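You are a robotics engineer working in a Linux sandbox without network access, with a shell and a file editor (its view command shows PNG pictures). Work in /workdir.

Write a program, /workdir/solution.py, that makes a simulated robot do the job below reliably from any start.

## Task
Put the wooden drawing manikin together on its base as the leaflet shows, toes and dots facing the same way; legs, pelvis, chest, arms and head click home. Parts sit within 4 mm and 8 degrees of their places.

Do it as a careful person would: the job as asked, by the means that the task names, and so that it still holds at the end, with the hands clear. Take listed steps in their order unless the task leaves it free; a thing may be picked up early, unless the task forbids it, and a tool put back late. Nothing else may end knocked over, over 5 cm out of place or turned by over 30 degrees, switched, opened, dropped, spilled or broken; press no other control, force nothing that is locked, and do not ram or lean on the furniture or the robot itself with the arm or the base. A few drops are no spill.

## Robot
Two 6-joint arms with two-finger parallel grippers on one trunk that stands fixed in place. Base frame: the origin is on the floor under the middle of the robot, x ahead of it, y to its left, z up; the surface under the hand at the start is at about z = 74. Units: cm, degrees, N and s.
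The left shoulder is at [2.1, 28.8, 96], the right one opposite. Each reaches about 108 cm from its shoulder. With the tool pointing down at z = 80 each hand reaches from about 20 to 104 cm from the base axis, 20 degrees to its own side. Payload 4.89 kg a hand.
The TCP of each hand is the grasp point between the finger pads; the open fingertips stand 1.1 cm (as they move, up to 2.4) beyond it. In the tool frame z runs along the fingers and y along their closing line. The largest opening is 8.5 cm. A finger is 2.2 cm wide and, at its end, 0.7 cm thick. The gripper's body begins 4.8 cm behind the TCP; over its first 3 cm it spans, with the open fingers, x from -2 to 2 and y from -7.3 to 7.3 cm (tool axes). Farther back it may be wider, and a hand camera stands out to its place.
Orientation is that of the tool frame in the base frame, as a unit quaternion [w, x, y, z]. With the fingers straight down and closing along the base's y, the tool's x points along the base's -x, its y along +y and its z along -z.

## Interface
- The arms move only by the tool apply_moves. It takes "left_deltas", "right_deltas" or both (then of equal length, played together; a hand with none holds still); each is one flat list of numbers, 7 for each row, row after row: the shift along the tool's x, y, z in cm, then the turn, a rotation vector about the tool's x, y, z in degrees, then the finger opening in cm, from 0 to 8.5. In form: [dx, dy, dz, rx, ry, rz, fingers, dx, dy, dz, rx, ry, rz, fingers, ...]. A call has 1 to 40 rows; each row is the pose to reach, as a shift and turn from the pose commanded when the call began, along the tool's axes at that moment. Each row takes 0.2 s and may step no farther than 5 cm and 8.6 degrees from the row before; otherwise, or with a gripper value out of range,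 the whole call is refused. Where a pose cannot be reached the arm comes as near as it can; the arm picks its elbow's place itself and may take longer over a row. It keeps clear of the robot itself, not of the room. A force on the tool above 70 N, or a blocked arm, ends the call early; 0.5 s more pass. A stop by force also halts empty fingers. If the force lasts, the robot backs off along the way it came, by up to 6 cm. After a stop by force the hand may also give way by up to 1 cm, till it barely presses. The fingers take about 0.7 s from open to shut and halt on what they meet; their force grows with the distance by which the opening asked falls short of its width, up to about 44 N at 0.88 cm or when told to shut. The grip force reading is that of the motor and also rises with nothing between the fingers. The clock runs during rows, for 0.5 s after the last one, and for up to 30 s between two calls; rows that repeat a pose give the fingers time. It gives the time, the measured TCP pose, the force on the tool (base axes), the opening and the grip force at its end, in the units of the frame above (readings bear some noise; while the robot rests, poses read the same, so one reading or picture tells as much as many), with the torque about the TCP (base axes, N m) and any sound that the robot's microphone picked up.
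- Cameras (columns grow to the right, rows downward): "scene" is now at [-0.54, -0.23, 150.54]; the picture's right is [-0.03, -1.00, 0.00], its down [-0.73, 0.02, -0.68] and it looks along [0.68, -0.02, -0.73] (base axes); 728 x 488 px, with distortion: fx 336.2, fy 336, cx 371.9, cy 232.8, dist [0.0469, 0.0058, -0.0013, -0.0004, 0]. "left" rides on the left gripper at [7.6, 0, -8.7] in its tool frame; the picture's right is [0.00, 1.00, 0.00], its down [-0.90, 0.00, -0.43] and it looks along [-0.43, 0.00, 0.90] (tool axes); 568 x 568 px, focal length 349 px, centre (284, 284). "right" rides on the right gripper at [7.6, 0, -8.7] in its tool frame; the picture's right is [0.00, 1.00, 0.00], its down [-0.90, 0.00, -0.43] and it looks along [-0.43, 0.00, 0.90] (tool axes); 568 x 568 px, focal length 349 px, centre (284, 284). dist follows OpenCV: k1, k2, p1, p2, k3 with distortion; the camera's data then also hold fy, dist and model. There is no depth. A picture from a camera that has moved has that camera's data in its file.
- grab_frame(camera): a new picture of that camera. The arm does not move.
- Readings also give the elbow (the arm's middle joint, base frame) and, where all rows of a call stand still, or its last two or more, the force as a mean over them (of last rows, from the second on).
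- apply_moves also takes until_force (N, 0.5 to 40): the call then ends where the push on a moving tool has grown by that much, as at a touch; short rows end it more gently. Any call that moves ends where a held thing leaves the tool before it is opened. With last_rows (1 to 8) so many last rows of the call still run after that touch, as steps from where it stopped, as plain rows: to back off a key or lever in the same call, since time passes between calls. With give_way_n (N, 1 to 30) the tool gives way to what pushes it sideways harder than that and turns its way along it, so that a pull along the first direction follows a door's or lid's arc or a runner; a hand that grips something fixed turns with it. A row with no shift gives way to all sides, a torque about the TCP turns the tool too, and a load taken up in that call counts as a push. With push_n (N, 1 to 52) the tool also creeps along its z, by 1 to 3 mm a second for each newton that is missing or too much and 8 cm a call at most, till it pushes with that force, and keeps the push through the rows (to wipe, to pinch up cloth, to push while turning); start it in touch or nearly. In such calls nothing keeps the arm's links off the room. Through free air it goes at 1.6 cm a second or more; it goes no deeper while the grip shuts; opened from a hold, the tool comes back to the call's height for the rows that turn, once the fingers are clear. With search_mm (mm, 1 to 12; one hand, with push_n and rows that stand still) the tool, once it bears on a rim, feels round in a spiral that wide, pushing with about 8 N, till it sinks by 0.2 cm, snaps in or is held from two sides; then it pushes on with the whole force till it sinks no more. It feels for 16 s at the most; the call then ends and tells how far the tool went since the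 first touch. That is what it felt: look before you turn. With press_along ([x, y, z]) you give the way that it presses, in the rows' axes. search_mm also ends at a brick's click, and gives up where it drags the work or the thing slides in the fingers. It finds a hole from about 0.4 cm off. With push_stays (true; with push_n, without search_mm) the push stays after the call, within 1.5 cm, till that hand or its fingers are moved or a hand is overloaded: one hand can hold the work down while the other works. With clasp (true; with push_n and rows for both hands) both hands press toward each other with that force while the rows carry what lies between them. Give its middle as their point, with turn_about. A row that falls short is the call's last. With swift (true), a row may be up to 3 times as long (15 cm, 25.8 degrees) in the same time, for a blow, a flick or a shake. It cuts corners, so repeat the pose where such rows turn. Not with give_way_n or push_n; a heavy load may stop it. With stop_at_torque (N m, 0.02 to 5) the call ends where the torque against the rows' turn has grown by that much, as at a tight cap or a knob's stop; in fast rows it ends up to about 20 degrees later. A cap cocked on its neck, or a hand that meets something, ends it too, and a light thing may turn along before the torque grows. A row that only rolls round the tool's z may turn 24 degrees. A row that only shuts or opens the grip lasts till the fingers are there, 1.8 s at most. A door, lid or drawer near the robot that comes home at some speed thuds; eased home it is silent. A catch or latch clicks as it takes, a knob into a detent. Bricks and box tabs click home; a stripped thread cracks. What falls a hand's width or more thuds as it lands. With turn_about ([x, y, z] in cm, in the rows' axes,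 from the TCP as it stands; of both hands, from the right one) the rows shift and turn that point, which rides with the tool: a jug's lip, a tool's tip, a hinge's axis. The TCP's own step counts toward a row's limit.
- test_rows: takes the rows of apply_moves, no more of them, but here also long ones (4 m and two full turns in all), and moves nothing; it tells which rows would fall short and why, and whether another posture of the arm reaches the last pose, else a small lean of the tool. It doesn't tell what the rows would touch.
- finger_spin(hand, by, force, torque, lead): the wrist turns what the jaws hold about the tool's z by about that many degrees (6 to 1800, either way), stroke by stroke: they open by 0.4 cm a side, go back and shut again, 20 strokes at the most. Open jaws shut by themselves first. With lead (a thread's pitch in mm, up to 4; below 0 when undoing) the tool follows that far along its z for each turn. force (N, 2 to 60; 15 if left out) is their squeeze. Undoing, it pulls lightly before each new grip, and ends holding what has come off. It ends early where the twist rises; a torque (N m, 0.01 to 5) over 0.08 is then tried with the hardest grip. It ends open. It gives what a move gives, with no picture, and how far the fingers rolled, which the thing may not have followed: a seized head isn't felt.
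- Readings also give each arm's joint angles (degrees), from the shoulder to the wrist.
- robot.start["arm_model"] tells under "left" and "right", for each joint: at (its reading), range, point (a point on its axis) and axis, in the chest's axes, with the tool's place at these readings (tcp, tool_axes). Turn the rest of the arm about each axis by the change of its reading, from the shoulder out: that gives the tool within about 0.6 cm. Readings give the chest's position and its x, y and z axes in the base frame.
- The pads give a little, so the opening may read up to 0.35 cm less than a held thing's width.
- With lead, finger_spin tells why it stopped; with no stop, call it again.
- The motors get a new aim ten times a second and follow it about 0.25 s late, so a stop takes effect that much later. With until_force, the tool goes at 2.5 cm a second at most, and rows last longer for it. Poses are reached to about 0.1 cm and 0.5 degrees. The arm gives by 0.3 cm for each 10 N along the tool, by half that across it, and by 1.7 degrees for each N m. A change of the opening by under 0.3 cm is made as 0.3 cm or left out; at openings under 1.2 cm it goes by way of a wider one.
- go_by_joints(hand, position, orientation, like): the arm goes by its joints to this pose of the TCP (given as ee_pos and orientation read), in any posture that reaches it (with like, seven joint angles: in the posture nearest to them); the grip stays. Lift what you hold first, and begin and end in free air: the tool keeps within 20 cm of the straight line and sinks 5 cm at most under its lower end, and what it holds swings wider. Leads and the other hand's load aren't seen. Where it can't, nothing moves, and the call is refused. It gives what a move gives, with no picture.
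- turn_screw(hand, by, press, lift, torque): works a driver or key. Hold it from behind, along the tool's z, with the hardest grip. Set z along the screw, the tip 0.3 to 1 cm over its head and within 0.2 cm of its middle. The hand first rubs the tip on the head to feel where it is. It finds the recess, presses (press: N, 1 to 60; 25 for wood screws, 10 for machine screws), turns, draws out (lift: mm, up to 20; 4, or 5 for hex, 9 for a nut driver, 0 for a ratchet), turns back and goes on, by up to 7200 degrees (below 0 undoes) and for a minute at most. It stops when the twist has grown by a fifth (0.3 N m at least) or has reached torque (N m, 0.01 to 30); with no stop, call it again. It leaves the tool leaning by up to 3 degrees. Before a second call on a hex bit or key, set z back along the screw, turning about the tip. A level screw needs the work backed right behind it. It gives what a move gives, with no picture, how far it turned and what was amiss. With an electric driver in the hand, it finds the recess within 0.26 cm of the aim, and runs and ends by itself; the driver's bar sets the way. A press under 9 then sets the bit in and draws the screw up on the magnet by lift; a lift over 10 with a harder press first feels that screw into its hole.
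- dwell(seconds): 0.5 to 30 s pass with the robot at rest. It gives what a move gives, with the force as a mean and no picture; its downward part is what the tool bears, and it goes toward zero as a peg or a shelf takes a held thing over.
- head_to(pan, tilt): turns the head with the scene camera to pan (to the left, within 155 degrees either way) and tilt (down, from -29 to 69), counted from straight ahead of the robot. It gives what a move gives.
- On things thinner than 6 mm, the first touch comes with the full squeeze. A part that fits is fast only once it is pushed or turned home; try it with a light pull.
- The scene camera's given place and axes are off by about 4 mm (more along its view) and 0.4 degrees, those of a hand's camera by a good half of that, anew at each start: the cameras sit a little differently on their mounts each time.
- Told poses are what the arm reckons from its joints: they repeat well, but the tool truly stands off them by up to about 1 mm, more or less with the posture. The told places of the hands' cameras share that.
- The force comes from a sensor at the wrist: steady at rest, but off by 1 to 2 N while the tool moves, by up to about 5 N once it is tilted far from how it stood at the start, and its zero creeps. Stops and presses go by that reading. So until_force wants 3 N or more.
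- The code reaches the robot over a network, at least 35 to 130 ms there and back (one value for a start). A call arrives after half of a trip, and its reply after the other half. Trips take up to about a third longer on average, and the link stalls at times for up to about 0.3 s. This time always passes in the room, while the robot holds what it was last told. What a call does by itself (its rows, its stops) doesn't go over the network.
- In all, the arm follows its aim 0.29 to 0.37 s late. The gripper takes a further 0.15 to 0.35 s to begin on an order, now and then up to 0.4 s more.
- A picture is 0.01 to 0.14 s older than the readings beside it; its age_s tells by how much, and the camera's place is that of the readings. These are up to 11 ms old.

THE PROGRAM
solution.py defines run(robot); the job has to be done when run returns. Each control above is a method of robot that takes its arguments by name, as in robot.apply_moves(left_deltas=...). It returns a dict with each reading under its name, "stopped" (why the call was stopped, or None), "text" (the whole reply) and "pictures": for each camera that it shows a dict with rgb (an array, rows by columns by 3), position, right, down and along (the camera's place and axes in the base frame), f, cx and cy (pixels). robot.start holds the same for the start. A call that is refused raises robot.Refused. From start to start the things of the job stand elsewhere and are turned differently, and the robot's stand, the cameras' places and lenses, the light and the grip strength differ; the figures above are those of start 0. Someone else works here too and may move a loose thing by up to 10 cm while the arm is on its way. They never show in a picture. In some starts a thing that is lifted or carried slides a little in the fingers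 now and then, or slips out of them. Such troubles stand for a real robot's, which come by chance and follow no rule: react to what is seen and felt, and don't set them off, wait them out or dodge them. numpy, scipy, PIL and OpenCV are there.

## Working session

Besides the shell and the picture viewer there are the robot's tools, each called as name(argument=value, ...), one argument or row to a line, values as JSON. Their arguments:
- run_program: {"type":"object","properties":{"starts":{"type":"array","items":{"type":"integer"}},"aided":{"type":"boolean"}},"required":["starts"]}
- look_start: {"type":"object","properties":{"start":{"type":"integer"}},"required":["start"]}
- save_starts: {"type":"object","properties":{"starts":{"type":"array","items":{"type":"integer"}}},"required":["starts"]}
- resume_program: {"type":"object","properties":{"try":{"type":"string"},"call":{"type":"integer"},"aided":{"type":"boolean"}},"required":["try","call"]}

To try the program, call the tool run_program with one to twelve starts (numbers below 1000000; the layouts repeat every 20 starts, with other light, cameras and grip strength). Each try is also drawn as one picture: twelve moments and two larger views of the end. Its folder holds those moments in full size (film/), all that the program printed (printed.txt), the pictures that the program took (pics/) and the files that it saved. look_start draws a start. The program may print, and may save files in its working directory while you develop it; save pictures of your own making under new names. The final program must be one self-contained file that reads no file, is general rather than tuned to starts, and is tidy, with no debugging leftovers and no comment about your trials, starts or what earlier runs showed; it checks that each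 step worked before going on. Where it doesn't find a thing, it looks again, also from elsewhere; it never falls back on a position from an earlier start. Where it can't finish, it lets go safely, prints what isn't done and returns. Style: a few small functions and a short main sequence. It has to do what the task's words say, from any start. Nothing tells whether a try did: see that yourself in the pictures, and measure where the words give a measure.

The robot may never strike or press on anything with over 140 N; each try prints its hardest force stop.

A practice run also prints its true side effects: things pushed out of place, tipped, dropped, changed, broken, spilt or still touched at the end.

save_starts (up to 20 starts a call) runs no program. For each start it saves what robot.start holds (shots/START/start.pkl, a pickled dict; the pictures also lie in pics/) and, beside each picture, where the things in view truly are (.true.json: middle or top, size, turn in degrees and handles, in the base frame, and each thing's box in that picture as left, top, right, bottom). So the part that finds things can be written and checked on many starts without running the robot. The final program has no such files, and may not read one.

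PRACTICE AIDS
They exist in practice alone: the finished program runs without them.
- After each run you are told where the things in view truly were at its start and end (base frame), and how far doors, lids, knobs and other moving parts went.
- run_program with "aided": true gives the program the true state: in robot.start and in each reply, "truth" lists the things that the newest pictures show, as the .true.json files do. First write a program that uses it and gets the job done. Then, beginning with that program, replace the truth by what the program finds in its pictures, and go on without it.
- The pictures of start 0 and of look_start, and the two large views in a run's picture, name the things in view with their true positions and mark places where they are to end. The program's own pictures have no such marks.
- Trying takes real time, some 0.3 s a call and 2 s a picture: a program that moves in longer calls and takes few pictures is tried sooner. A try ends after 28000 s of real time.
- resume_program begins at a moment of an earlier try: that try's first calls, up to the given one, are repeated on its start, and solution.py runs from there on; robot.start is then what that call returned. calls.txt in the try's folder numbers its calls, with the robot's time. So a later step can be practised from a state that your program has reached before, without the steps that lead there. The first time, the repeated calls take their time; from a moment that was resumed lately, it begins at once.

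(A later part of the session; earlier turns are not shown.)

```bash
cd /workdir && ls src dev runs | head -80 && wc -l src/*.py dev/*.py && cat src/00_head.py src/10_parts.py src/20_arms.py
```

```text
dev:
common.py
dbg.py
e1.py
e2.py
e3.py
e4.py
e5.py
fake.py
kin.py
layouts.py
lib0.py
lib1.py
mk.sh
mont.py
ms.py
resume.py
shape.pkl
shape2.pkl
shapefit.py
shapefit2.py
sub.py
t1.py
t2.py
t3.py
t4.py
t5.py
t6.py
t7.py
t8.py
t9.py

runs:
002_start1
003_start0
004_start6
005_start6
006_start2
007_start5
008_start5
009_start25
010_start25
011_start20
011_start21
011_start22
011_start23
011_start24
011_start26
011_start27
011_start28
011_start29
011_start41
011_start45
011_start48

src:
00_head.py
10_parts.py
20_arms.py
30_vision.py
40_rig.py
50_find.py
60_plan.py
70_steps.py
    77 src/00_head.py
   113 src/10_parts.py
    71 src/20_arms.py
   149 src/30_vision.py
   146 src/40_rig.py
   105 src/50_find.py
   119 src/60_plan.py
   303 src/70_steps.py
    16 dev/common.py
    56 dev/dbg.py
    26 dev/e1.py
    29 dev/e2.py
     8 dev/e3.py
     9 dev/e4.py
     8 dev/e5.py
    59 dev/fake.py
    42 dev/kin.py
    14 dev/layouts.py
    52 dev/lib0.py
    30 dev/lib1.py
    19 dev/mont.py
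    11 dev/ms.py
     5 dev/resume.py
   144 dev/shapefit.py
   149 dev/shapefit2.py
     4 dev/sub.py
    18 dev/t1.py
    12 dev/t2.py
    11 dev/t3.py
    12 dev/t4.py
    15 dev/t5.py
     6 dev/t6.py
     6 dev/t7.py
    13 dev/t8.py
     5 dev/t9.py
  1862 total
"""Puts the wooden drawing manikin together on its base.

Every part has a small model, whose outline is fitted to the pictures of the hand cameras.
One hand stands a part up over its place, both cameras line it up, and it is pressed home.
Lengths are in cm, angles in degrees, and poses are 4 x 4 matrices in the robot's base frame.
"""
import itertools
from collections import namedtuple
from contextlib import suppress
from itertools import product, takewhile

import cv2
import numpy as np
from numpy.linalg import inv, norm
from scipy.spatial import Delaunay, cKDTree
from scipy.spatial.distance import cdist
from scipy.spatial.transform import Rotation

X, Y, UP = np.eye(3)
TABLE = 74.0
SIDE = {"left": 1, "right": -1}
OTHER = {"left": "right", "right": "left"}


class Trouble(Exception):
    """A step did not work out."""


# ---------------------------------------------------------------- poses

def unit(v):
    return np.asarray(v, float) / norm(v)


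def pose(axes, origin):
    T = np.eye(4)
    T[:3, :3], T[:3, 3] = axes, origin
    return T


def shift(v):
    return pose(np.eye(3), v)


def twist(v):
    """The pose of a shift and a rotation vector in radians."""
    return pose(Rotation.from_rotvec(v[3:]).as_matrix(), v[:3])


def untwist(T):
    return np.r_[T[:3, 3], Rotation.from_matrix(T[:3, :3]).as_rotvec()]


def turn(axis, angle):
    return twist(np.r_[0, 0, 0, unit(axis) * np.radians(angle)])


def apply(T, points):
    return np.asarray(points, float) @ T[:3, :3].T + T[:3, 3]


def apart(A, B):
    """The distance and the angle between two poses."""
    v = untwist(inv(A) @ B)
    return np.array([norm(v[:3]), np.degrees(norm(v[3:]))])


def heading(v):
    return np.degrees(np.arctan2(v[1], v[0]))


def frame(y, z, origin):
    """The pose with this z axis and a y axis as near to the given one as can be."""
    x = unit(np.cross(y, z))
    return pose(np.c_[x, np.cross(unit(z), x), unit(z)], origin)


# ---------------------------------------------------------------- the parts
# A part's axes are those of the finished figure: x to its left, y to its back, z up.

WOOD, STAINED, STEEL, HOLE, FINGER, NOTHING = range(6)
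FACETS = 36


def lathe(*rings, power=2, facets=FACETS):
    """The corners of rings (z, radius) or (z, x radius, y radius) round the z axis."""
    a = np.arange(facets) * 2 * np.pi / facets
    c, s = (np.sign(v) * np.abs(v) ** (2 / power) for v in (np.cos(a), np.sin(a)))
    return np.vstack([np.c_[ring[1] * c, ring[-1] * s, np.full(facets, ring[0])] for ring in rings])


def block(*levels):
    """The corners of rectangles (z, half width, y from, y to, bevel)."""
    return np.array([[s * x, y, z] for z, w, a, b, c in levels for s in (1, -1)
                     for x, y in ((w - c, a), (w, a + c), (w, b - c), (w - c, b))])


def ball(centre, r):
    return lathe(*[(r * np.sin(a), r * np.cos(a)) for a in np.linspace(-1.45, 1.45, 13)]) + centre


def limb(a, b, ra, rb, gap):
    length = norm(b - a)
    rings = (gap, .89 * ra), (gap + .32, ra), (length - gap - .32, rb), (length - gap, .89 * rb)
    return apply(frame(Y, b - a, a), lathe(*rings))


def leg(knee, hip):
    ankle, knee, hip = np.array([[0, 0, 1.92], knee, hip])
    foot = block((0, .78, -3.01, .85, .31), (.1, .86, -3.09, .93, .31), (.71, .86, -3.09, .93, .31),
                 (1.52, .6, -.9, .73, .3))
    cap = lathe((-.6, .73), (-.3, .91), (.28, .9), (.6, .72)) + hip
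    pin = lathe((.6, .24), (1.33, .24), (1.5, .15)) + hip
    wood = (foot, ball(ankle, .63), limb(ankle, knee, .66, .96, .6), ball(knee, .81),
            limb(knee, hip, .89, 1.17, .69), cap)
    return [(WOOD, piece) for piece in wood] + [(STEEL, pin)]


def arm(side, elbow, wrist):
    shoulder, elbow, wrist = np.array([[0, 0, 0], elbow, wrist])
    tenon = block((.6, .37, -.56, .56, .09), (2.17, .37, -.56, .56, .09), (2.26, .28, -.47, .47, 0))
    palm = lathe((.28, .6, .32), (.58, .75, .4), (2.07, .54, .29), (2.41, .37, .2))
    wood = (tenon[:, [2, 0, 1]] * [-side, 1, 1], ball(shoulder, .91), limb(shoulder, elbow, .84, .69, .56),
            ball(elbow, .67), limb(elbow, wrist, .73, .53, .55), ball(wrist, .49),
            apply(frame(Y, [.05, 0, side], wrist), palm))
    return [(WOOD, piece) for piece in wood]


Grip = namedtuple("Grip", "point grain width")


class Part:
    """A rigid part, made of convex pieces (stuff, corners).

    rests: the directions that may point up when it lies on the table.
    place: its origin in the base's axes when it is home; joint: where it meets the parts that bear it.
    entry: how far above its place it first meets them.
    grip: the point where it is held, its long direction and its thickness there.
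    slopes: the slopes of the hand with which it can be put on, best first.
    """

    def __init__(self, name, pieces, rests, place=(0, 0, 0), entry=0, grip=None, slopes=(), joint=(0, 0, 0),
                 is_round=False):
        self.name, self.pieces, self.place, self.entry = name, pieces, shift(place), entry
        self.grip, self.slopes, self.joint, self.is_round = grip, slopes, shift(joint), is_round
        skin = np.vstack([p + t * (np.roll(p, FACETS if len(p) > FACETS else 3, 0) - p)
                          for _, p in pieces for t in np.arange(0, 1, .125)])
        self.skin = skin[np.unique(np.round(skin / .35), axis=0, return_index=True)[1]]
        self.middle = (skin.min(0) + skin.max(0)) / 2
        self.radius = norm(skin - self.middle, axis=1).max()
        self.rests = []
        for up in rests:
            T = inv(frame([1, 1, 1], up, self.middle))
            self.rests.append(shift(-UP * apply(T, skin)[:, 2].min()) @ T)


BASE = Part("base", [(STAINED, lathe((0, 6.37), (1.42, 6.37), (1.8, 6.01), facets=96)),
                     (HOLE, block((1.8, .88, -2.11, 1.93, 0)) + 1.5 * X),
                     (HOLE, block((1.8, .88, -4.71, -.67, 0)) - 1.5 * X)], [UP])
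POCKET_GRIPS = [Grip((4.37, 0, 1.8), Y, 4), Grip((-4.33, -2.3, 1.8), Y, 3.9)]
STRAIGHT_LEG = Part("straight leg", leg([-.05, 0, 7.91], [-.1, 0, 14.2]), [[-1, 0, .016], [1, 0, .03], [0, -1, .02]],
                    (1.5, 1, 1.2), .6, Grip((-.08, 0, 11.3), UP, 2.2), (45, 55, 35))
BENT_LEG = Part("bent leg", leg([.05, -.5, 8.11], [.1, 2.59, 14.2]), [[1, 0, .016], [-1, 0, .03]],
                (-1.5, -1.6, 1.2), .6, Grip((.03, -.33, 6), (0, -.5, 6.19), 1.85), (35, 45, 55))
THIGH = Grip((.07, .7, 10.5), (0, 3.09, 6.09), 2.1)
PELVIS = Part("pelvis", [(WOOD, lathe((0, 2.31, 1.43), (.45, 2.69, 1.67), (1.4, 2.62, 1.62), (2.81, 1.96, 1.22), power=2.5)),
                         (STEEL, lathe((2.81, .52), (4.67, .52))),
                         (STEEL, block((4.67, .32, -.32, .32, .06), (5.66, .32, -.32, .32, .06), (5.72, .26, -.26, .26, 0))),
                         (HOLE, lathe((0, .29)) + 1.4 * X), (HOLE, lathe((0, .29)) - 1.4 * X)],
              [[0, 1, -.29], [0, -1, -.29], [0, 1, -.05], [0, -1, -.05], UP],
              (0, 1, 16), .9, Grip((0, 0, .85), UP, 5.35), (35, 25, 45))
WAIST = Part("waist ball", [(WOOD, lathe((0, 1.17), (.44, 1.42), (.95, 1.51), (1.46, 1.42), (1.9, 1.17))),
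                            (HOLE, lathe((1.9, .56))), (HOLE, lathe((0, .56)))], [UP, Y],
             (0, 1, 18.8), 2.9, Grip((0, 0, .95), UP, 3.0), (50, 60, 40), is_round=True)
CHEST = Part("chest", [(WOOD, lathe((0, 1.81, 1.13), (2.81, 2.73, 1.69), (4.88, 2.84, 1.78), (5.61, 2.29, 1.44), power=2.5)),
                       (WOOD, lathe((5.61, .73), (6.4, .66))), (STEEL, lathe((6.4, .28), (7.17, .28), (7.31, .18))),
                       (HOLE, block((0, .36, -.36, .36, 0)))],
             [[0, 1, .086], [0, -1, .086], UP, [1, 0, .05]], (0, 1, 20.7), 1.0, Grip((0, 0, 3.8), UP, 5.6), (45, 35, 55, 25))
STRAIGHT_ARM = Part("straight arm", arm(-1, [-1.09, 0, -5.08], [-1.11, 0, -9.38]), [[0, -1, .03], [0, 1, .03]],
                    (-3.9, 1, 25.43), 1.45, Grip((-1.05, 0, -5.08), (.1, 0, 1), 1.45), (25, 35, 15), 1.7 * X)
BENT_ARM = Part("bent arm", arm(1, [4.83, 0, .44], [5.92, 0, 4.56]), [[-.02, -1, -.06], [-.02, 1, -.06]],
                (3.9, 1, 25.43), 1.45, Grip((1.2, 0, .11), (4.83, 0, .44), 1.7), (0,), -1.7 * X)
HEAD = Part("head", [(WOOD, lathe((0, .96), (1.23, 1.4), (2.59, 1.49), (3.45, 1.15), (3.71, .92), (3.97, .32))),
                     (HOLE, lathe((0, .3)))], [[0, 1, .07], UP], (0, 1, 27.1), .9, Grip((0, 0, 2.1), UP, 2.95),
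            (45, 35, 55, 25), is_round=True)
BEARERS = {STRAIGHT_LEG: [BASE], BENT_LEG: [BASE], PELVIS: [STRAIGHT_LEG, BENT_LEG], WAIST: [PELVIS],
           CHEST: [PELVIS], BENT_ARM: [CHEST], STRAIGHT_ARM: [CHEST], HEAD: [CHEST]}
ORDER = list(BEARERS)


# ---------------------------------------------------------------- the robot's build

JOINT_RANGE = np.array([[-165, 165], [-90, 107], [12, 158], [-60, 267], [14, 163], [-170, 170]])
CAMERA = frame([-.903, 0, -.429], [-.429, 0, .903], [7.6, 0, -8.7])


def chain(hand, joints):
    """The points along an arm from the shoulder to the last joint, and the tool's pose."""
    s, q = SIDE[hand], np.radians(joints)
    out = np.array([np.cos(q[0]), -s * np.sin(q[0]), 0])
    inward = s * np.array([out[1], -out[0], 0])
    pitch = q[1] + q[2] - q[3]
    upper, lower, normal, link = (np.sin(a) * out + np.cos(a) * UP for a in (q[1], q[1] + q[2], pitch, pitch + np.pi / 2))
    root = np.array([6, 42 * s, 96])
    elbow = root + 42.5 * upper
    wrist = elbow + 39.2 * lower
    hub = wrist + 13.4 * inward + 10 * link
    z = np.cos(q[4]) * inward - np.sin(q[4]) * normal
    x = s * np.sin(q[5]) * np.cross(z, link) - np.cos(q[5]) * link
    points = np.array([root + 13.8 * inward, elbow + 13.8 * inward, elbow, wrist, wrist + 13.4 * inward, hub])
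    return points, pose(np.c_[x, np.cross(z, x), z], hub + 24.2 * z)


def joints_for(hand, T, spare=0):
    """The six joint angles that give a tool pose, or None if it can't be reached with so many degrees to spare."""
    s, x, z = SIDE[hand], T[:3, 0], T[:3, 2]
    hub = T[:3, 3] - 24.2 * z - [6, 42 * s, 96]
    bearing = np.arctan2(hub[1], hub[0]) + s * np.arcsin(13.4 / max(norm(hub[:2]), 13.4))
    out = np.array([np.cos(bearing), np.sin(bearing), 0])
    pitch = np.arctan2(-z @ out, -z[2])
    link = np.cos(pitch) * out - np.sin(pitch) * UP
    u, v = (hub - 10 * link) @ out, (hub - 10 * link)[2]
    bend = np.arccos(np.clip((u * u + v * v - 42.5 ** 2 - 39.2 ** 2) / (2 * 42.5 * 39.2), -1, 1))
    lean = np.arctan2(u, v) - np.arctan2(39.2 * np.sin(bend), 42.5 + 39.2 * np.cos(bend))
    swing = np.arccos(np.clip(s * (z[0] * out[1] - z[1] * out[0]), -1, 1))
    roll = np.arctan2(s * x @ np.cross(z, link), -x @ link)
    q = np.degrees([-s * bearing, lean, bend, lean + bend - pitch, swing, roll])
    return q if np.all((q > JOINT_RANGE[:, 0] + spare * np.array([1, 1, 3, 1, .5, 1])) & (q < JOINT_RANGE[:, 1] - spare)) else None


def fingertip(opening):
    """How far the fingertips stand beyond the TCP."""
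    return np.sqrt(5.7 ** 2 - (opening / 2 - .6) ** 2) - 3.3


def hand_balls(opening):
    """Balls (x, y, z, radius) that cover the hand, in the tool's axes."""
    tip, w = fingertip(opening), opening / 2
    finger = [(x, w + .36, tip - d, .36) for x in (-.8, 0, .8) for d in (.3, .9)]
    finger += [(x, w + .55, tip - d, .58) for x in (-.55, .55) for d in (1.6, 2.4, 3.2)]
    finger += [(0, w + 1.3, tip - 4.6, 1.5), (0, w + 2.2, tip - 6, 2), (0, w / 2 + 3.2, -6.5, 2.1), (0, 4.4, -8.5, 2.1)]
    body = [(0, 0, z, 4.2) for z in (-9.5, -13, -17, -21)] + [(0, 0, -26, 5), (5, 0, -11.5, 2.5), (8.1, 0, -9.8, 3)]
    return np.array(finger + [(x, -y, z, r) for x, y, z, r in finger] + body)


def arm_balls(hand, joints, tool_balls):
    """Balls that cover a whole arm, in the base frame."""
    points, T = chain(hand, joints)
    links = [np.c_[np.linspace(a, b, n), np.full(n, r)]
             for a, b, n, r in zip(points, points[1:], (7, 3, 8, 4, 3), (6.5, 7, 5.2, 5.2, 5.2))]
    return np.vstack(links + [np.c_[apply(T, tool_balls[:, :3]), tool_balls[:, 3]]])


def hand_pieces(opening):
    """Convex pieces that hide as much from a camera as the hand does."""
    tip, w = fingertip(opening), opening / 2
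    pad = block((tip + .08, 1.2, w - .12, w + .85, 0), (tip - 3.9, 1.3, w - .12, w + 1.6, 0))
    knuckle = block((tip - 3.7, 1.7, w - .12, w + 2.2, 0), (tip - 5.6, 2.1, w - .12, w + 3.6, 0), (-7.5, 2.1, .3, 6.5, 0))
    return [pad, knuckle, pad * [1, -1, 1], knuckle * [1, -1, 1]]
```

```bash
cd /workdir && cat src/30_vision.py src/40_rig.py
```

```text
# ---------------------------------------------------------------- fitting models to pictures

class Body:
    """A part that is taken to be at a pose, give or take the spread (cm along and degrees about x, y and z)."""

    def __init__(self, part, at, spread=(.5, .5, .5, 8, 8, 8)):
        self.part, self.at = part, at
        self.guess = shift(apply(at, part.middle))
        self.pivot = inv(at) @ self.guess
        self.spread = np.r_[spread[:3], np.radians(spread[3:])]
        self.match = 0


class View:
    """A picture, the pose of its camera, and the fingers that stand in it."""

    def __init__(self, picture, mount_error, fingers):
        self.rgb = picture["rgb"].astype(np.float32)
        self.camera = frame(picture["down"], picture["along"], picture["position"]) @ mount_error
        self.focal, self.centre = picture["f"], np.array([picture["cx"], picture["cy"]]) - .5
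        self.fingers = [(FINGER, piece) for piece in fingers]

    def pixels(self, points):
        p = apply(inv(self.camera), points)
        return p[..., :2] / np.maximum(p[..., 2:], .5) * self.focal + self.centre

    def on_plane(self, pixels, z):
        """Where the rays through these pixels meet a level plane."""
        rays = np.insert((pixels - self.centre) / self.focal, 2, 1, -1) @ self.camera[:3, :3].T
        return self.camera[:3, 3] + rays * (z - self.camera[2, 3]) / np.minimum(rays[..., 2:], -.01)

    def inside(self, pixels, border=0):
        return np.all((pixels >= border) & (pixels <= np.array(self.rgb.shape[1::-1]) - 1 - border), -1)

    def facing(self, pieces, at):
        """The pieces of a part at this pose, without the holes that are turned away."""
        eye = apply(inv(at), self.camera[:3, 3])
        return [(stuff, apply(at, points)) for stuff, points in pieces
                if stuff != HOLE or unit(eye - points[0])[2] * (1 if points[0, 2] else -1) > .4]

    def colours(self, pixels):
        return cv2.remap(self.rgb, pixels.astype(np.float32), None, cv2.INTER_LINEAR, borderMode=cv2.BORDER_REPLICATE)


def warmth(rgb):
    return np.log(rgb + 10) @ [1, .25, -1]


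def paint(image, pixels, value):
    """Fills the convex hull of the pixels, and returns its corners' indices."""
    hull = cv2.convexHull(pixels.astype(np.float32), returnPoints=False)[:, 0]
    cv2.fillConvexPoly(image, np.round(pixels[hull] * 16).astype(np.int32), value, shift=4)
    return hull


def pick_out(image, pixels):
    u, v = np.clip(np.round(pixels), 0, np.array(image.shape[1::-1]) - 1).astype(int).T
    return image[v, u]


def outline(view, bodies):
    """Points on the outlines that should show: rows of position, normal in the picture, stuff, stuff behind, body."""
    eye = view.camera[:3, 3]
    pieces = [(stuff, points, -1) for stuff, points in view.fingers]
    pieces += [(*piece, k) for k, body in enumerate(bodies) for piece in view.facing(body.part.pieces, body.at)]
    base = [k for k, body in enumerate(bodies) if body.part is BASE]
    floor = bodies[base[0]].at[2, 3] + 1.9 if base else 0
    pieces.sort(key=lambda p: -np.inf if p[2] in base else -norm(p[1].mean(0) - eye))
    stuffs = np.array([p[0] for p in pieces] + [NOTHING])
    owner = np.full(view.rgb.shape[:2], -1, np.int32)
    hulls = [world[paint(owner, view.pixels(world), i)] for i, (_, world, _) in enumerate(pieces)]
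    rows = [np.zeros((0, 8))]
    for i, ((stuff, _, k), hull) in enumerate(zip(pieces, hulls)):
        if stuff == FINGER:
            continue
        loop = np.vstack([hull, hull[:1]])
        sides = np.diff(view.pixels(loop), axis=0)
        ends = np.r_[0, np.cumsum(norm(sides, axis=1))]
        s = np.arange(.5, min(ends[-1], 3000), 6 if stuff == STAINED else 3)
        points = np.transpose([np.interp(s, ends, c) for c in loop.T])
        j = np.searchsorted(ends, s) - 1
        normals, at = sides[j, ::-1] * [1, -1] / np.diff(ends)[j, None], view.pixels(points)
        near, far = (stuffs[pick_out(owner, at + d * normals)] for d in (1.5, 3.5))
        clear = np.isin(near, (WOOD, STAINED) if stuff == HOLE else (NOTHING, STAINED, HOLE))
        seen = view.inside(at, 6) & (pick_out(owner, at - 1.5 * normals) == i) & clear & (near == far)
        seen &= (points[:, 2] > floor) | (k in base)
        rows.append(np.c_[points, normals, np.full(len(s), stuff), near, np.full(len(s), k)][seen])
    return np.vstack(rows)


def edge_offsets(view, rows, reach):
    """How many pixels outside of each outline point the picture has a fitting edge; NaN where it has none."""
    normals, stuff, behind = rows[:, None, 3:5], rows[:, 5:6], rows[:, 6:7]
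    steps = np.arange(-reach - 3, reach + 3.1, .5)
    line = view.pixels(rows[:, None, :3]) + steps[:, None] * normals
    rgb = np.mean([view.colours(line + a * normals[..., ::-1] * [1, -1]) for a in (-1, 0, 1)], 0)
    slope = norm(rgb[:, 8:-4] + rgb[:, 7:-5] - rgb[:, 5:-7] - rgb[:, 4:-8], axis=2) / 2
    within, without = rgb[:, 1:-11], rgb[:, 11:-1]
    brighter = within.sum(2) > without.sum(2)
    warmer = np.clip((warmth(within) - warmth(without)) / .15, 0, 1)
    score = slope * np.where(stuff == HOLE, ~brighter, np.where((stuff == STEEL) | (behind != NOTHING), brighter, warmer))
    score = score[:, 1:-1] * (slope[:, 1:-1] >= np.maximum(slope[:, 2:], slope[:, :-2]))
    best, each = (score / (1 + (steps[7:-7] / reach) ** 2)).argmax(1), np.arange(len(rows))
    a, b, c = (slope[each, best + i] for i in range(3))
    return np.where(score[each, best] > 14, steps[7 + best] + .25 * (a - c) / np.minimum(a - 2 * b + c, -1e-3), np.nan)


def fit(bodies, views, reaches=(18, 12, 8, 5, 3, 2, 2), mount_spread=1e-4):
    """Moves the bodies till their outlines lie on the pictures' edges, and notes what share of each does.

    Each camera may be off a little, and all alike by mount_spread; that shared error is returned.
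    """
    told = [view.camera for view in views]
    spread = np.concatenate([b.spread for b in bodies] + [np.repeat([.05, .001], 3)] * len(views)
                            + [np.repeat([1, .02], 3) * mount_spread])
    state = np.zeros((len(spread) // 6, 6))
    for reach in reaches:
        state[:len(bodies)] = [untwist(inv(b.guess) @ b.at @ b.pivot) for b in bodies]
        lhs, rhs = np.diag(spread ** -2), -state.ravel() / spread ** 2
        tally = np.zeros((2, len(bodies)))
        for v, view in enumerate(views, len(bodies)):
            rows = outline(view, bodies)
            if not len(rows):
                continue
            offsets, which = edge_offsets(view, rows, reach), rows[:, 7].astype(int)
            tally += [np.bincount(which, w, len(bodies)) for w in (np.abs(offsets) < 1, None)]
            p, normals = apply(inv(view.camera), rows[:, :3]), rows[:, 3:5]
            pull = np.c_[normals, -(normals * p[:, :2]).sum(1) / p[:, 2]] * view.focal / p[:, 2:]
            J = np.zeros((len(rows),) + state.shape)
            J[:, v] = J[:, -1] = -np.c_[pull, np.cross(p, pull)]
            for k, body in enumerate(bodies):
                M, own = inv(body.at @ body.pivot) @ view.camera, which == k
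                local = pull[own] @ M[:3, :3].T
                J[own, k] = np.c_[local, np.cross(apply(M, p[own]), local)]
            J = J.reshape(len(rows), -1)
            weight = np.nan_to_num(2 / (1 + (offsets / max(.5, reach / 4)) ** 2))
            lhs, rhs = lhs + J.T @ (J * weight[:, None]), rhs + J.T @ (weight * np.nan_to_num(offsets))
        step = np.linalg.solve(lhs, rhs).reshape(state.shape)
        state += step
        for k, body in enumerate(bodies):
            body.at = body.at @ body.pivot @ twist(step[k]) @ inv(body.pivot)
            body.match = tally[0, k] / max(tally[1, k], 15)
        for v, (view, camera) in enumerate(zip(views, told), len(bodies)):
            view.camera = camera @ twist(state[v] + state[-1])
    for view, camera in zip(views, told):
        view.camera = camera
    return twist(state[-1])




# ---------------------------------------------------------------- moving and looking

DETOURS = [(0, 0, 0), (0, 0, 8), (0, 0, 18), (0, 0, 30), (-14, 0, 8), (0, 16, 8), (0, -16, 8), (-24, 0, 22)]
ALL_ROUND = np.array([0, 30, -30, 60, -60, 90, -90, 120, -120, 150, -150, 180])


class Rig:
    """The robot, and what it knows of the things round it."""

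    def __init__(self, robot):
        self.robot, self.reading, self.heard = robot, robot.start, ""
        self.asked = dict.fromkeys(SIDE, 8.5)
        self.commanded = {hand: (self.tool(hand), 1) for hand in SIDE}
        self.mount_error = dict.fromkeys(SIDE, np.eye(4))
        self.loose, self.built, self.held = {}, {}, {}
        self.leaflets, self.work_area = np.zeros((0, 3)), None

    def tool(self, hand):
        w, x, y, z = self.reading[hand + "_orientation"]
        return pose(Rotation.from_quat([x, y, z, w]).as_matrix(), self.reading[hand + "_ee_pos"])

    def joints(self, hand):
        return np.delete(self.reading[hand + "_joint angles"], 2)

    def opening(self, hand):
        return self.reading[hand + "_gripper_width"]

    def play(self, hand, poses, **options):
        """Takes the tool through poses that lie a row apart; False if it was stopped.

        Rows count from the commanded pose. The readings scatter round it, so it is kept as their running mean.
        """
        for first in range(0, len(poses), 22):
            some, (commanded, count) = poses[first:first + 22], self.commanded[hand]
            steps = [untwist(inv(commanded) @ T) for T in some + some[-1:] * 2]
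            rows = [np.r_[v[:3], np.degrees(v[3:]), self.asked[hand]] for v in steps]
            try:
                self.reading = self.robot.apply_moves(**{hand + "_deltas": np.ravel(rows).tolist()}, **options)
            except self.robot.Refused as refusal:
                raise Trouble(f"a move was refused: {refusal}")
            self.heard += str(self.reading.get("heard", ""))
            on_course = not self.reading["stopped"] and np.all(apart(some[-1], self.tool(hand)) < [.3, 1.5])
            count = min(count + 1, 12) if on_course else 1
            self.commanded[hand] = some[-1] @ twist(untwist(inv(some[-1]) @ self.tool(hand)) / count), count
            if hand in self.held and self.opening(hand) < .7:
                raise Trouble(f"the {self.held.pop(hand)[0].name} is no longer in the fingers")
            if self.reading["stopped"]:
                return False
        return True

    def glide(self, hand, goal, step=1.5, **options):
        """Takes the tool along a straight line; False if it was stopped."""
        start = self.commanded[hand][0]
        count = int(np.max(apart(start, goal) / [step, 3])) + 1
        way = untwist(inv(start) @ goal)
        return self.play(hand, [start @ twist(way * (k + 1) / count) for k in range(count)], **options)

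    def nudge(self, hand, by, **options):
        return self.glide(hand, shift(by) @ self.commanded[hand][0], **options)

    def set_fingers(self, hand, opening):
        self.asked[hand] = float(np.clip(opening, 0, 8.5))
        self.play(hand, [self.commanded[hand][0]] * 2)

    def look(self, hand):
        picture = self.robot.grab_frame(camera=hand)["pictures"][hand]
        fingers = [apply(self.tool(h), piece) for h in SIDE for piece in hand_pieces(self.opening(h))]
        ahead = [piece for piece in fingers if np.min((piece - picture["position"]) @ picture["along"]) > 1]
        return View(picture, self.mount_error[hand], ahead)

    def load(self, hand):
        """Balls that cover a hand and what it holds."""
        balls = hand_balls(self.opening(hand))
        if hand in self.held:
            part, in_hand = self.held[hand]
            balls = np.vstack([balls, np.insert(apply(in_hand, part.skin[::9]), 3, .3, 1)])
        return balls

    def room(self, hand, ignore=None, other_joints=None):
        """A function that tells how much room an arm has at given joint angles, with given balls for its hand."""
        things = {**self.loose, **self.built}
        tree = cKDTree(np.vstack([self.leaflets, [0, 0, 0]]
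                                 + [apply(at, part.skin) for part, at in things.items() if part is not ignore]))
        other = np.zeros((1, 4)) if other_joints is None else arm_balls(OTHER[hand], other_joints, self.load(OTHER[hand]))

        def gap(joints, tool_balls):
            if joints is None:
                return -np.inf
            balls = arm_balls(hand, joints, tool_balls)
            return np.min([tree.query(balls[:, :3], distance_upper_bound=11)[0], balls[:, 2] - TABLE + .3,
                           np.min(cdist(balls[:, :3], other[:, :3]) - 1.4 * other[:, 3], 1)] - balls[:, 3])
        return gap

    def route(self, hand, goal):
        """Tool poses along a clear way to the goal, the closer together the less room there is, or None."""
        start, gap, balls = self.tool(hand), self.room(hand, None, self.joints(OTHER[hand])), self.load(hand)
        end_gaps = np.array([gap(self.joints(hand), balls), gap(joints_for(hand, goal), balls)])

        def stretch(a, b):
            poses, share = [], 0
            while share < 1:
                T, room = chain(hand, a + share * (b - a))[1], gap(a + share * (b - a), balls)
                if room < min(2, *(end_gaps - .3 + .2 * norm((T - [start, goal])[:, :3, 3], axis=1))):
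                    return None
                poses.append(T)
                length = 100 * np.max(apart(T, chain(hand, a + (share + .01) * (b - a))[1]) / [1, 1.8])
                share += min(np.clip(room, .5, 3.8) / (length + .01), 10 / (np.abs(b - a).max() + .01))
            return poses

        detours = product(DETOURS + [-9 * start[:3, 2]], DETOURS + [-9 * goal[:3, 2]]) if end_gaps[1] > 0 else []
        for first, second in sorted(detours, key=lambda pair: norm(pair, axis=1).sum()):
            stops = [joints_for(hand, shift(by) @ T) for by, T in ((first, start), (second, goal)) if any(by)]
            if all(q is not None for q in stops):
                stops = [self.joints(hand), *stops, joints_for(hand, goal)]
                stretches = list(takewhile(bool, map(stretch, stops, stops[1:])))
                if len(stretches) == len(stops) - 1:
                    return sum(stretches, [])[1:] + [goal]
        return None

    def travel(self, hand, goal):
        """Takes the tool through free air to the goal."""
        poses = self.route(hand, goal)
        if poses is None:
            raise Trouble(f"the {hand} hand has no clear way")
        if not self.play(hand, poses) or np.any(apart(self.tool(hand), goal) > [1, 3]):
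            raise Trouble(f"the {hand} hand did not arrive: {self.reading['stopped']}")

    def park(self, hand):
        rest = frame(Y, -UP, [50, 48 * SIDE[hand], TABLE + 30])
        if np.any(apart(self.tool(hand), rest) > [2, 5]):
            self.travel(hand, rest)

    def view_of(self, hand, target, distances, bearings, dips):
        """Looks at the target with an empty hand's camera, from the first of these places that it can get to."""
        gap = self.room(hand, None, self.joints(OTHER[hand]))
        for distance, bearing, dip in product(distances, bearings, dips):
            look = turn(UP, bearing) @ turn(Y, dip)
            goal = shift(target) @ look @ shift(-distance * X) @ turn(Y, -13) @ frame(UP, X, 0) @ inv(CAMERA)
            if gap(joints_for(hand, goal), hand_balls(8.5)) > 2 and self.route(hand, goal):
                self.travel(hand, goal)
                if self.asked[hand] < 8.5:
                    self.set_fingers(hand, 8.5)
                return self.look(hand)
        raise Trouble(f"the {hand} camera can't get a view")
```

```bash
cd /workdir && cat src/50_find.py src/60_plan.py
```

```text
# ---------------------------------------------------------------- finding things

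LYING = (1, 1, .15, 3, 3, 15)
STANDING = (.5, .5, .1, 1, 1, 3)


def wood_masks(view):
    """The pixels of pale wood and of stained wood, told by their tint against what lies round them."""
    ground = cv2.medianBlur(view.rgb[4::8, 4::8].astype(np.uint8), 35)
    ground = cv2.resize(ground, view.rgb.shape[1::-1]).astype(np.float32)
    r, g, b = np.log((cv2.GaussianBlur(view.rgb, (0, 0), .8) + 10) / (ground + 10)).transpose(2, 0, 1)
    stained = cv2.medianBlur(((r - b > .25) & (r - g > .08 + .5 * (g - b))).astype(np.uint8), 7) > 0
    return (r - b + .5 * g > .26) & ~stained, stained


def paper_mask(view):
    """The pixels of large white sheets, with the drawings on them."""
    darkest = cv2.GaussianBlur(view.rgb, (0, 0), 1).min(2)
    white = (darkest > 1.55 * np.median(darkest[:400:4, ::4])) & (warmth(view.rgb) < np.median(warmth(view.rgb)) + .32)
    sheets = np.zeros(white.shape, np.uint8)
    for patch in patches(white):
        if patch.sum() > 45 * (view.focal / (view.camera[2, 3] - TABLE)) ** 2:
            paint(sheets, np.argwhere(patch)[:, ::-1].copy(), 1)
    return sheets > 0


def patches(mask):
    solid = cv2.morphologyEx(mask.astype(np.uint8), cv2.MORPH_OPEN, None)
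    count, labels, stats, _ = cv2.connectedComponentsWithStats(solid)
    return [labels == k for k in range(1, count) if stats[k, cv2.CC_STAT_AREA] > 150]


def cover(view, pieces, at=np.eye(4), grow=0):
    """The pixels in which these pieces show, without their pins and holes."""
    image = np.zeros(view.rgb.shape[:2], np.uint8)
    for stuff, points in view.facing(pieces, at):
        if stuff != STEEL:
            paint(image, view.pixels(points), int(stuff != HOLE))
    return cv2.dilate(image, None, iterations=grow) > 0


def guesses(view, patch, parts):
    """The parts and resting poses whose shapes are most like a patch of the picture."""
    centre = np.argwhere(patch).mean(0)[::-1]
    spot = view.on_plane(centre, TABLE + 1.2)
    scale = 5 * apply(inv(view.camera), spot)[2] / view.focal
    image = cv2.warpAffine(patch.astype(np.float32), np.c_[np.eye(2) * scale, 80 - centre * scale], (160, 160))
    ranked = []
    for part, rest in ((part, rest) for part in parts for rest in part.rests):
        half, tries = int(part.radius * 6.5) + 3, []
        for yaw in range(0, 360, 12):
            at = shift(spot - 1.2 * UP) @ turn(UP, yaw) @ rest
            shape = np.zeros((2 * half, 2 * half), np.float32)
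            for points in (points for stuff, points in part.pieces if stuff != STEEL):
                paint(shape, (view.pixels(apply(at, points)) - centre) * scale + half, 1)
            if not .25 < shape.sum() / (image.sum() + 1) < 2:
                break
            _, shared, _, corner = cv2.minMaxLoc(cv2.matchTemplate(image, shape, cv2.TM_CCORR))
            moved = view.on_plane(centre + (np.array(corner) + half - 80) / scale, spot[2]) - spot
            tries.append((shared / (shape.sum() + image.sum() - shared), part, shift(moved) @ at))
        ranked += [b for a, b, c in zip(tries[-1:] + tries, tries, tries[1:] + tries) if b[0] >= max(a[0], c[0])]
    ranked.sort(key=lambda guess: -guess[0])
    return [(part, at) for k, (_, part, at) in enumerate(ranked)
            if sum(p is part and np.allclose(T[2], at[2]) for _, p, T in ranked[:k]) < 2][:10]


def sight_parts(view, parts, standing):
    """Which of these parts lie where in a picture, as (certainty, body); the standing parts are passed over."""
    taken = [cover(view, part.pieces, at, 4) for part, at in standing.items() if part is not BASE]
    todo, found = patches(wood_masks(view)[0] & ~np.any(taken + [cover(view, view.fingers), paper_mask(view)], 0)), []
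    while todo:
        patch, rated = todo.pop(), []
        for body in (Body(part, at, LYING) for part, at in guesses(view, patch, parts)):
            fit([body], [view], (8, 5, 3, 2, 2))
            shape = cover(view, body.part.pieces, body.at)
            steepness = unit(view.camera[:3, 3] - body.guess[:3, 3])[2]
            rated.append(((body.match * steepness) ** .5 * (shape & patch).sum() / (shape | patch).sum(), body))
        certainty, body = max(rated, key=lambda pair: pair[0], default=(0, None))
        if certainty > .4 and body.match > .55:
            found.append((certainty, body))
            todo += patches(patch & ~cover(view, body.part.pieces, body.at, 2))
    return found


def sight_base(view, standing):
    """Where a picture shows the base, as (certainty, body): empty pockets are dark, and the legs on it are pale."""
    legs = [part for part in BEARERS[PELVIS] if part in standing]
    pale = np.vstack([np.zeros((0, 3))] + [apply(part.place, part.skin[::20]) for part in legs])
    dark = np.reshape([part.place[:3, 3] + [0, y, .6] for part in BEARERS[PELVIS] if part not in legs
                       for y in np.linspace(-2.8, .6, 12)], (-1, 3))
    found = []
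    for patch in patches(wood_masks(view)[1]):
        for _, at in guesses(view, patch, [BASE])[:1]:
            body = Body(BASE, at, STANDING)
            fit([body], [view])
            at = max((body.at @ turn(UP, yaw) for yaw in range(0, 360, 3)),
                     key=lambda T: np.subtract(*(pick_out(view.rgb, view.pixels(apply(T, p))).sum() for p in (pale, dark))))
            bodies = [Body(part, at @ part.place, STANDING) for part in {BASE: at, **standing}]
            fit(bodies, [view], (5, 3, 2, 2))
            shape = cover(view, BASE.pieces[:1], at)
            whole = view.inside(view.pixels(apply(at, BASE.skin))).mean()
            found.append((bodies[0].match ** .5 * whole * (shape & patch).sum() / (shape | patch).sum(), bodies[0]))
    return found


# ---------------------------------------------------------------- choosing grips and spots

HOVER = 1.2
FACING = -108
Way = namedtuple("Way", "hand hold spin")


def holds(at, grip, floor):
    """Tool poses, in a part's axes, that grip it where it lies with the fingertips just clear of the floor."""
    point, grain = apply(at, grip.point), at[:3, :3] @ unit(grip.grain)
    line = heading(at[:3, 0]) if abs(grain[2]) > .7 else heading(grain) + 90
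    height = point[2] - floor - .2
    for lean, spin in product(sorted(range(-70, 71, 5), key=abs), (90, -90)):
        axes = turn(UP, line + spin) @ turn(Y, lean) @ frame(Y, -UP, 0)
        sin, cos = abs(axes[2, 0]), abs(axes[2, 2])
        from_side = min(1.1, height / (2 * sin + 1e-6))
        from_tip = min(1.5, (height - from_side * sin) / cos)
        on_pad = [np.sign(axes[2, 0]) * (from_side - 1.1), 0, fingertip(grip.width) - from_tip]
        yield inv(at) @ shift(point) @ axes @ inv(shift(on_pad))


def part_holds(part, at):
    floor = max(TABLE, apply(at, part.skin)[:, 2].min())
    spins = range(0, 180, 30) if part.is_round and abs(at[2, 2]) > .7 else [0]
    found = [turn(UP, spin) @ hold for spin in spins for hold in holds(at @ turn(UP, spin), part.grip, floor)]
    return sorted(found, key=lambda hold: (at @ hold)[2, 2])


def base_holds():
    """Tool poses, in the base's axes, with one finger in a pocket and the other, a little lower, on the rim."""
    for roll, grip in product((8, 13), POCKET_GRIPS):
        side = np.sign(grip.point[0])
        wall = shift([2.38 * side, 0, 1.25])
        for hold in holds(np.eye(4), grip, 1.08):
            yield wall @ turn(Y, roll * side) @ inv(wall) @ hold


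def home_of(rig, part):
    """Where a part belongs, reckoned from the parts that bear it."""
    bearers = BEARERS[part]
    origin = np.mean([apply(rig.built[p] @ inv(p.place), part.place[:3, 3]) for p in bearers], 0)
    return pose(rig.built[BASE][:3, :3], origin)


def can_work(hand, gap, tool, opening, way_out):
    """Whether the hand fits at a pose, and can leave it by this shift."""
    stops = [joints_for(hand, T, 5) for T in (tool, shift(way_out) @ tool)]
    return all(q is not None for q in stops) and all(gap(q, hand_balls(opening)) > .25 for q in stops)


def ways_home(rig, part, at):
    """The ways in which a part that rests as in this pose can be put on the figure, best first."""
    rooms, width, options = {hand: rig.room(hand, part) for hand in SIDE}, part.grip.width, []
    home, spins = home_of(rig, part), [turn(UP, spin) for spin in range(0, 360, 60 if part.is_round else 360)]
    for hold, spin, hand in product(part_holds(part, at), spins, SIDE):
        tool = home @ spin @ hold
        misses = np.abs(np.subtract(part.slopes, np.degrees(np.arctan2(-tool[2, 2], norm(tool[:2, 2])))))
        camera_sees_joint = tool[2, 0] < -.3 or abs(tool[2, 0]) < .3 and tool[:3, 0] @ home[:3, 0] < 0
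        if (misses.min() < 5 and camera_sees_joint and SIDE[hand] * tool[1, 2] < .5
                and can_work(hand, rooms[hand], tool, width, (part.entry + HOVER) * UP)
                and can_work(hand, rooms[hand], tool, width + .8, -6 * tool[:3, 2])):
            cost = misses.argmin() + misses.min() / 50 + (at @ hold)[2, 2] + SIDE[hand] * tool[1, 2] / 2
            options.append((cost, Way(hand, hold, spin)))
    return [way for _, way in sorted(options, key=lambda option: option[0])]


def reachable(rooms, ways, at, width):
    """Those ways whose grip can be taken where the part lies."""
    return (way for way in ways if can_work(way.hand, rooms[way.hand], at @ way.hold, width + 2, 5 * UP))


def free_spots(rig, part, at, keep_clear=()):
    """Poses on the table to which a part could be moved, the roomiest and nearest first."""
    things = [(p, T) for p, T in {**rig.loose, **rig.built}.items() if p is not part] + list(keep_clear)
    others = cKDTree(np.vstack([apply(T, p.skin[::5])[:, :2] for p, T in things]))
    foot = np.r_[apply(at, part.middle)[:2], apply(at, part.skin)[:, 2].min()]
    spots = []
    for x, y, spin in product(range(56, 90, 3), range(-42, 43, 3), range(-180, 180, 30)):
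        new = shift([x, y, TABLE]) @ turn(UP, spin) @ shift(-foot) @ at
        skin = apply(new, part.skin[::13])[:, :2]
        room = others.query(skin)[0].min() if np.all(rig.work_area.find_simplex(skin) >= 0) else 0
        if room > 2:
            spots.append((norm([x, y] - foot[:2]) / 20 + abs(spin) / 180 - min(room, 6), new))
    return [new for _, new in sorted(spots, key=lambda spot: spot[0])]


def base_track(start, goal):
    """Poses along which the base is slid to its goal and then turned."""
    way, angle = (goal - start)[:3, 3] * [1, 1, 0], heading((inv(start) @ goal)[:3, 0])
    return ([shift(way * share) @ start for share in np.linspace(0, 1, int(norm(way)) + 2)]
            + [shift(way) @ start @ turn(UP, a) for a in np.linspace(0, angle, int(abs(angle) / 5) + 2)])


def in_the_way(rig, goal):
    """The loose parts that the base would come near on its way to the goal."""
    track = cKDTree([T[:2, 3] for T in base_track(rig.built[BASE], goal)])
    return [part for part, at in rig.loose.items() if track.query(apply(at, part.skin[::3])[:, :2])[0].min() < 9]


def base_goal(rig):
    """A pose of the base at which both hands can work on the figure, with the fewest parts in the way."""
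    def cost(goal):
        x, y = goal[:2, 3]
        near_edge = sum(rig.work_area.find_simplex([[x - 2, y], [x - 5, y]]) < 0)
        return 40 * near_edge + 10 * len(in_the_way(rig, goal)) + norm([x - 73, (y - 2) / 2])
    return min((shift([x, y, TABLE]) @ turn(UP, FACING + 90) for x in range(64, 80) for y in range(-10, 13)), key=cost)


def meetings(rig, part, giver, taker):
    """Poses in the air over the table at which a part can pass from one hand to the other."""
    gap = rig.room(giver.hand, part)
    for z, y, x, yaw in product((7, 13, 20), (18, -18, 26, -26, 0), (76, 70), (65, 50, 115)):
        at = shift([x, y * SIDE[taker.hand], TABLE + z]) @ turn(UP, yaw * SIDE[giver.hand])
        if can_work(giver.hand, gap, at @ giver.hold, 8.5, 8 * at[:3, 0]):
            beside = rig.room(taker.hand, part, joints_for(giver.hand, at @ giver.hold))
            if can_work(taker.hand, beside, at @ taker.hold, 8.5, -9 * at[:3, 0]):
                yield at
```

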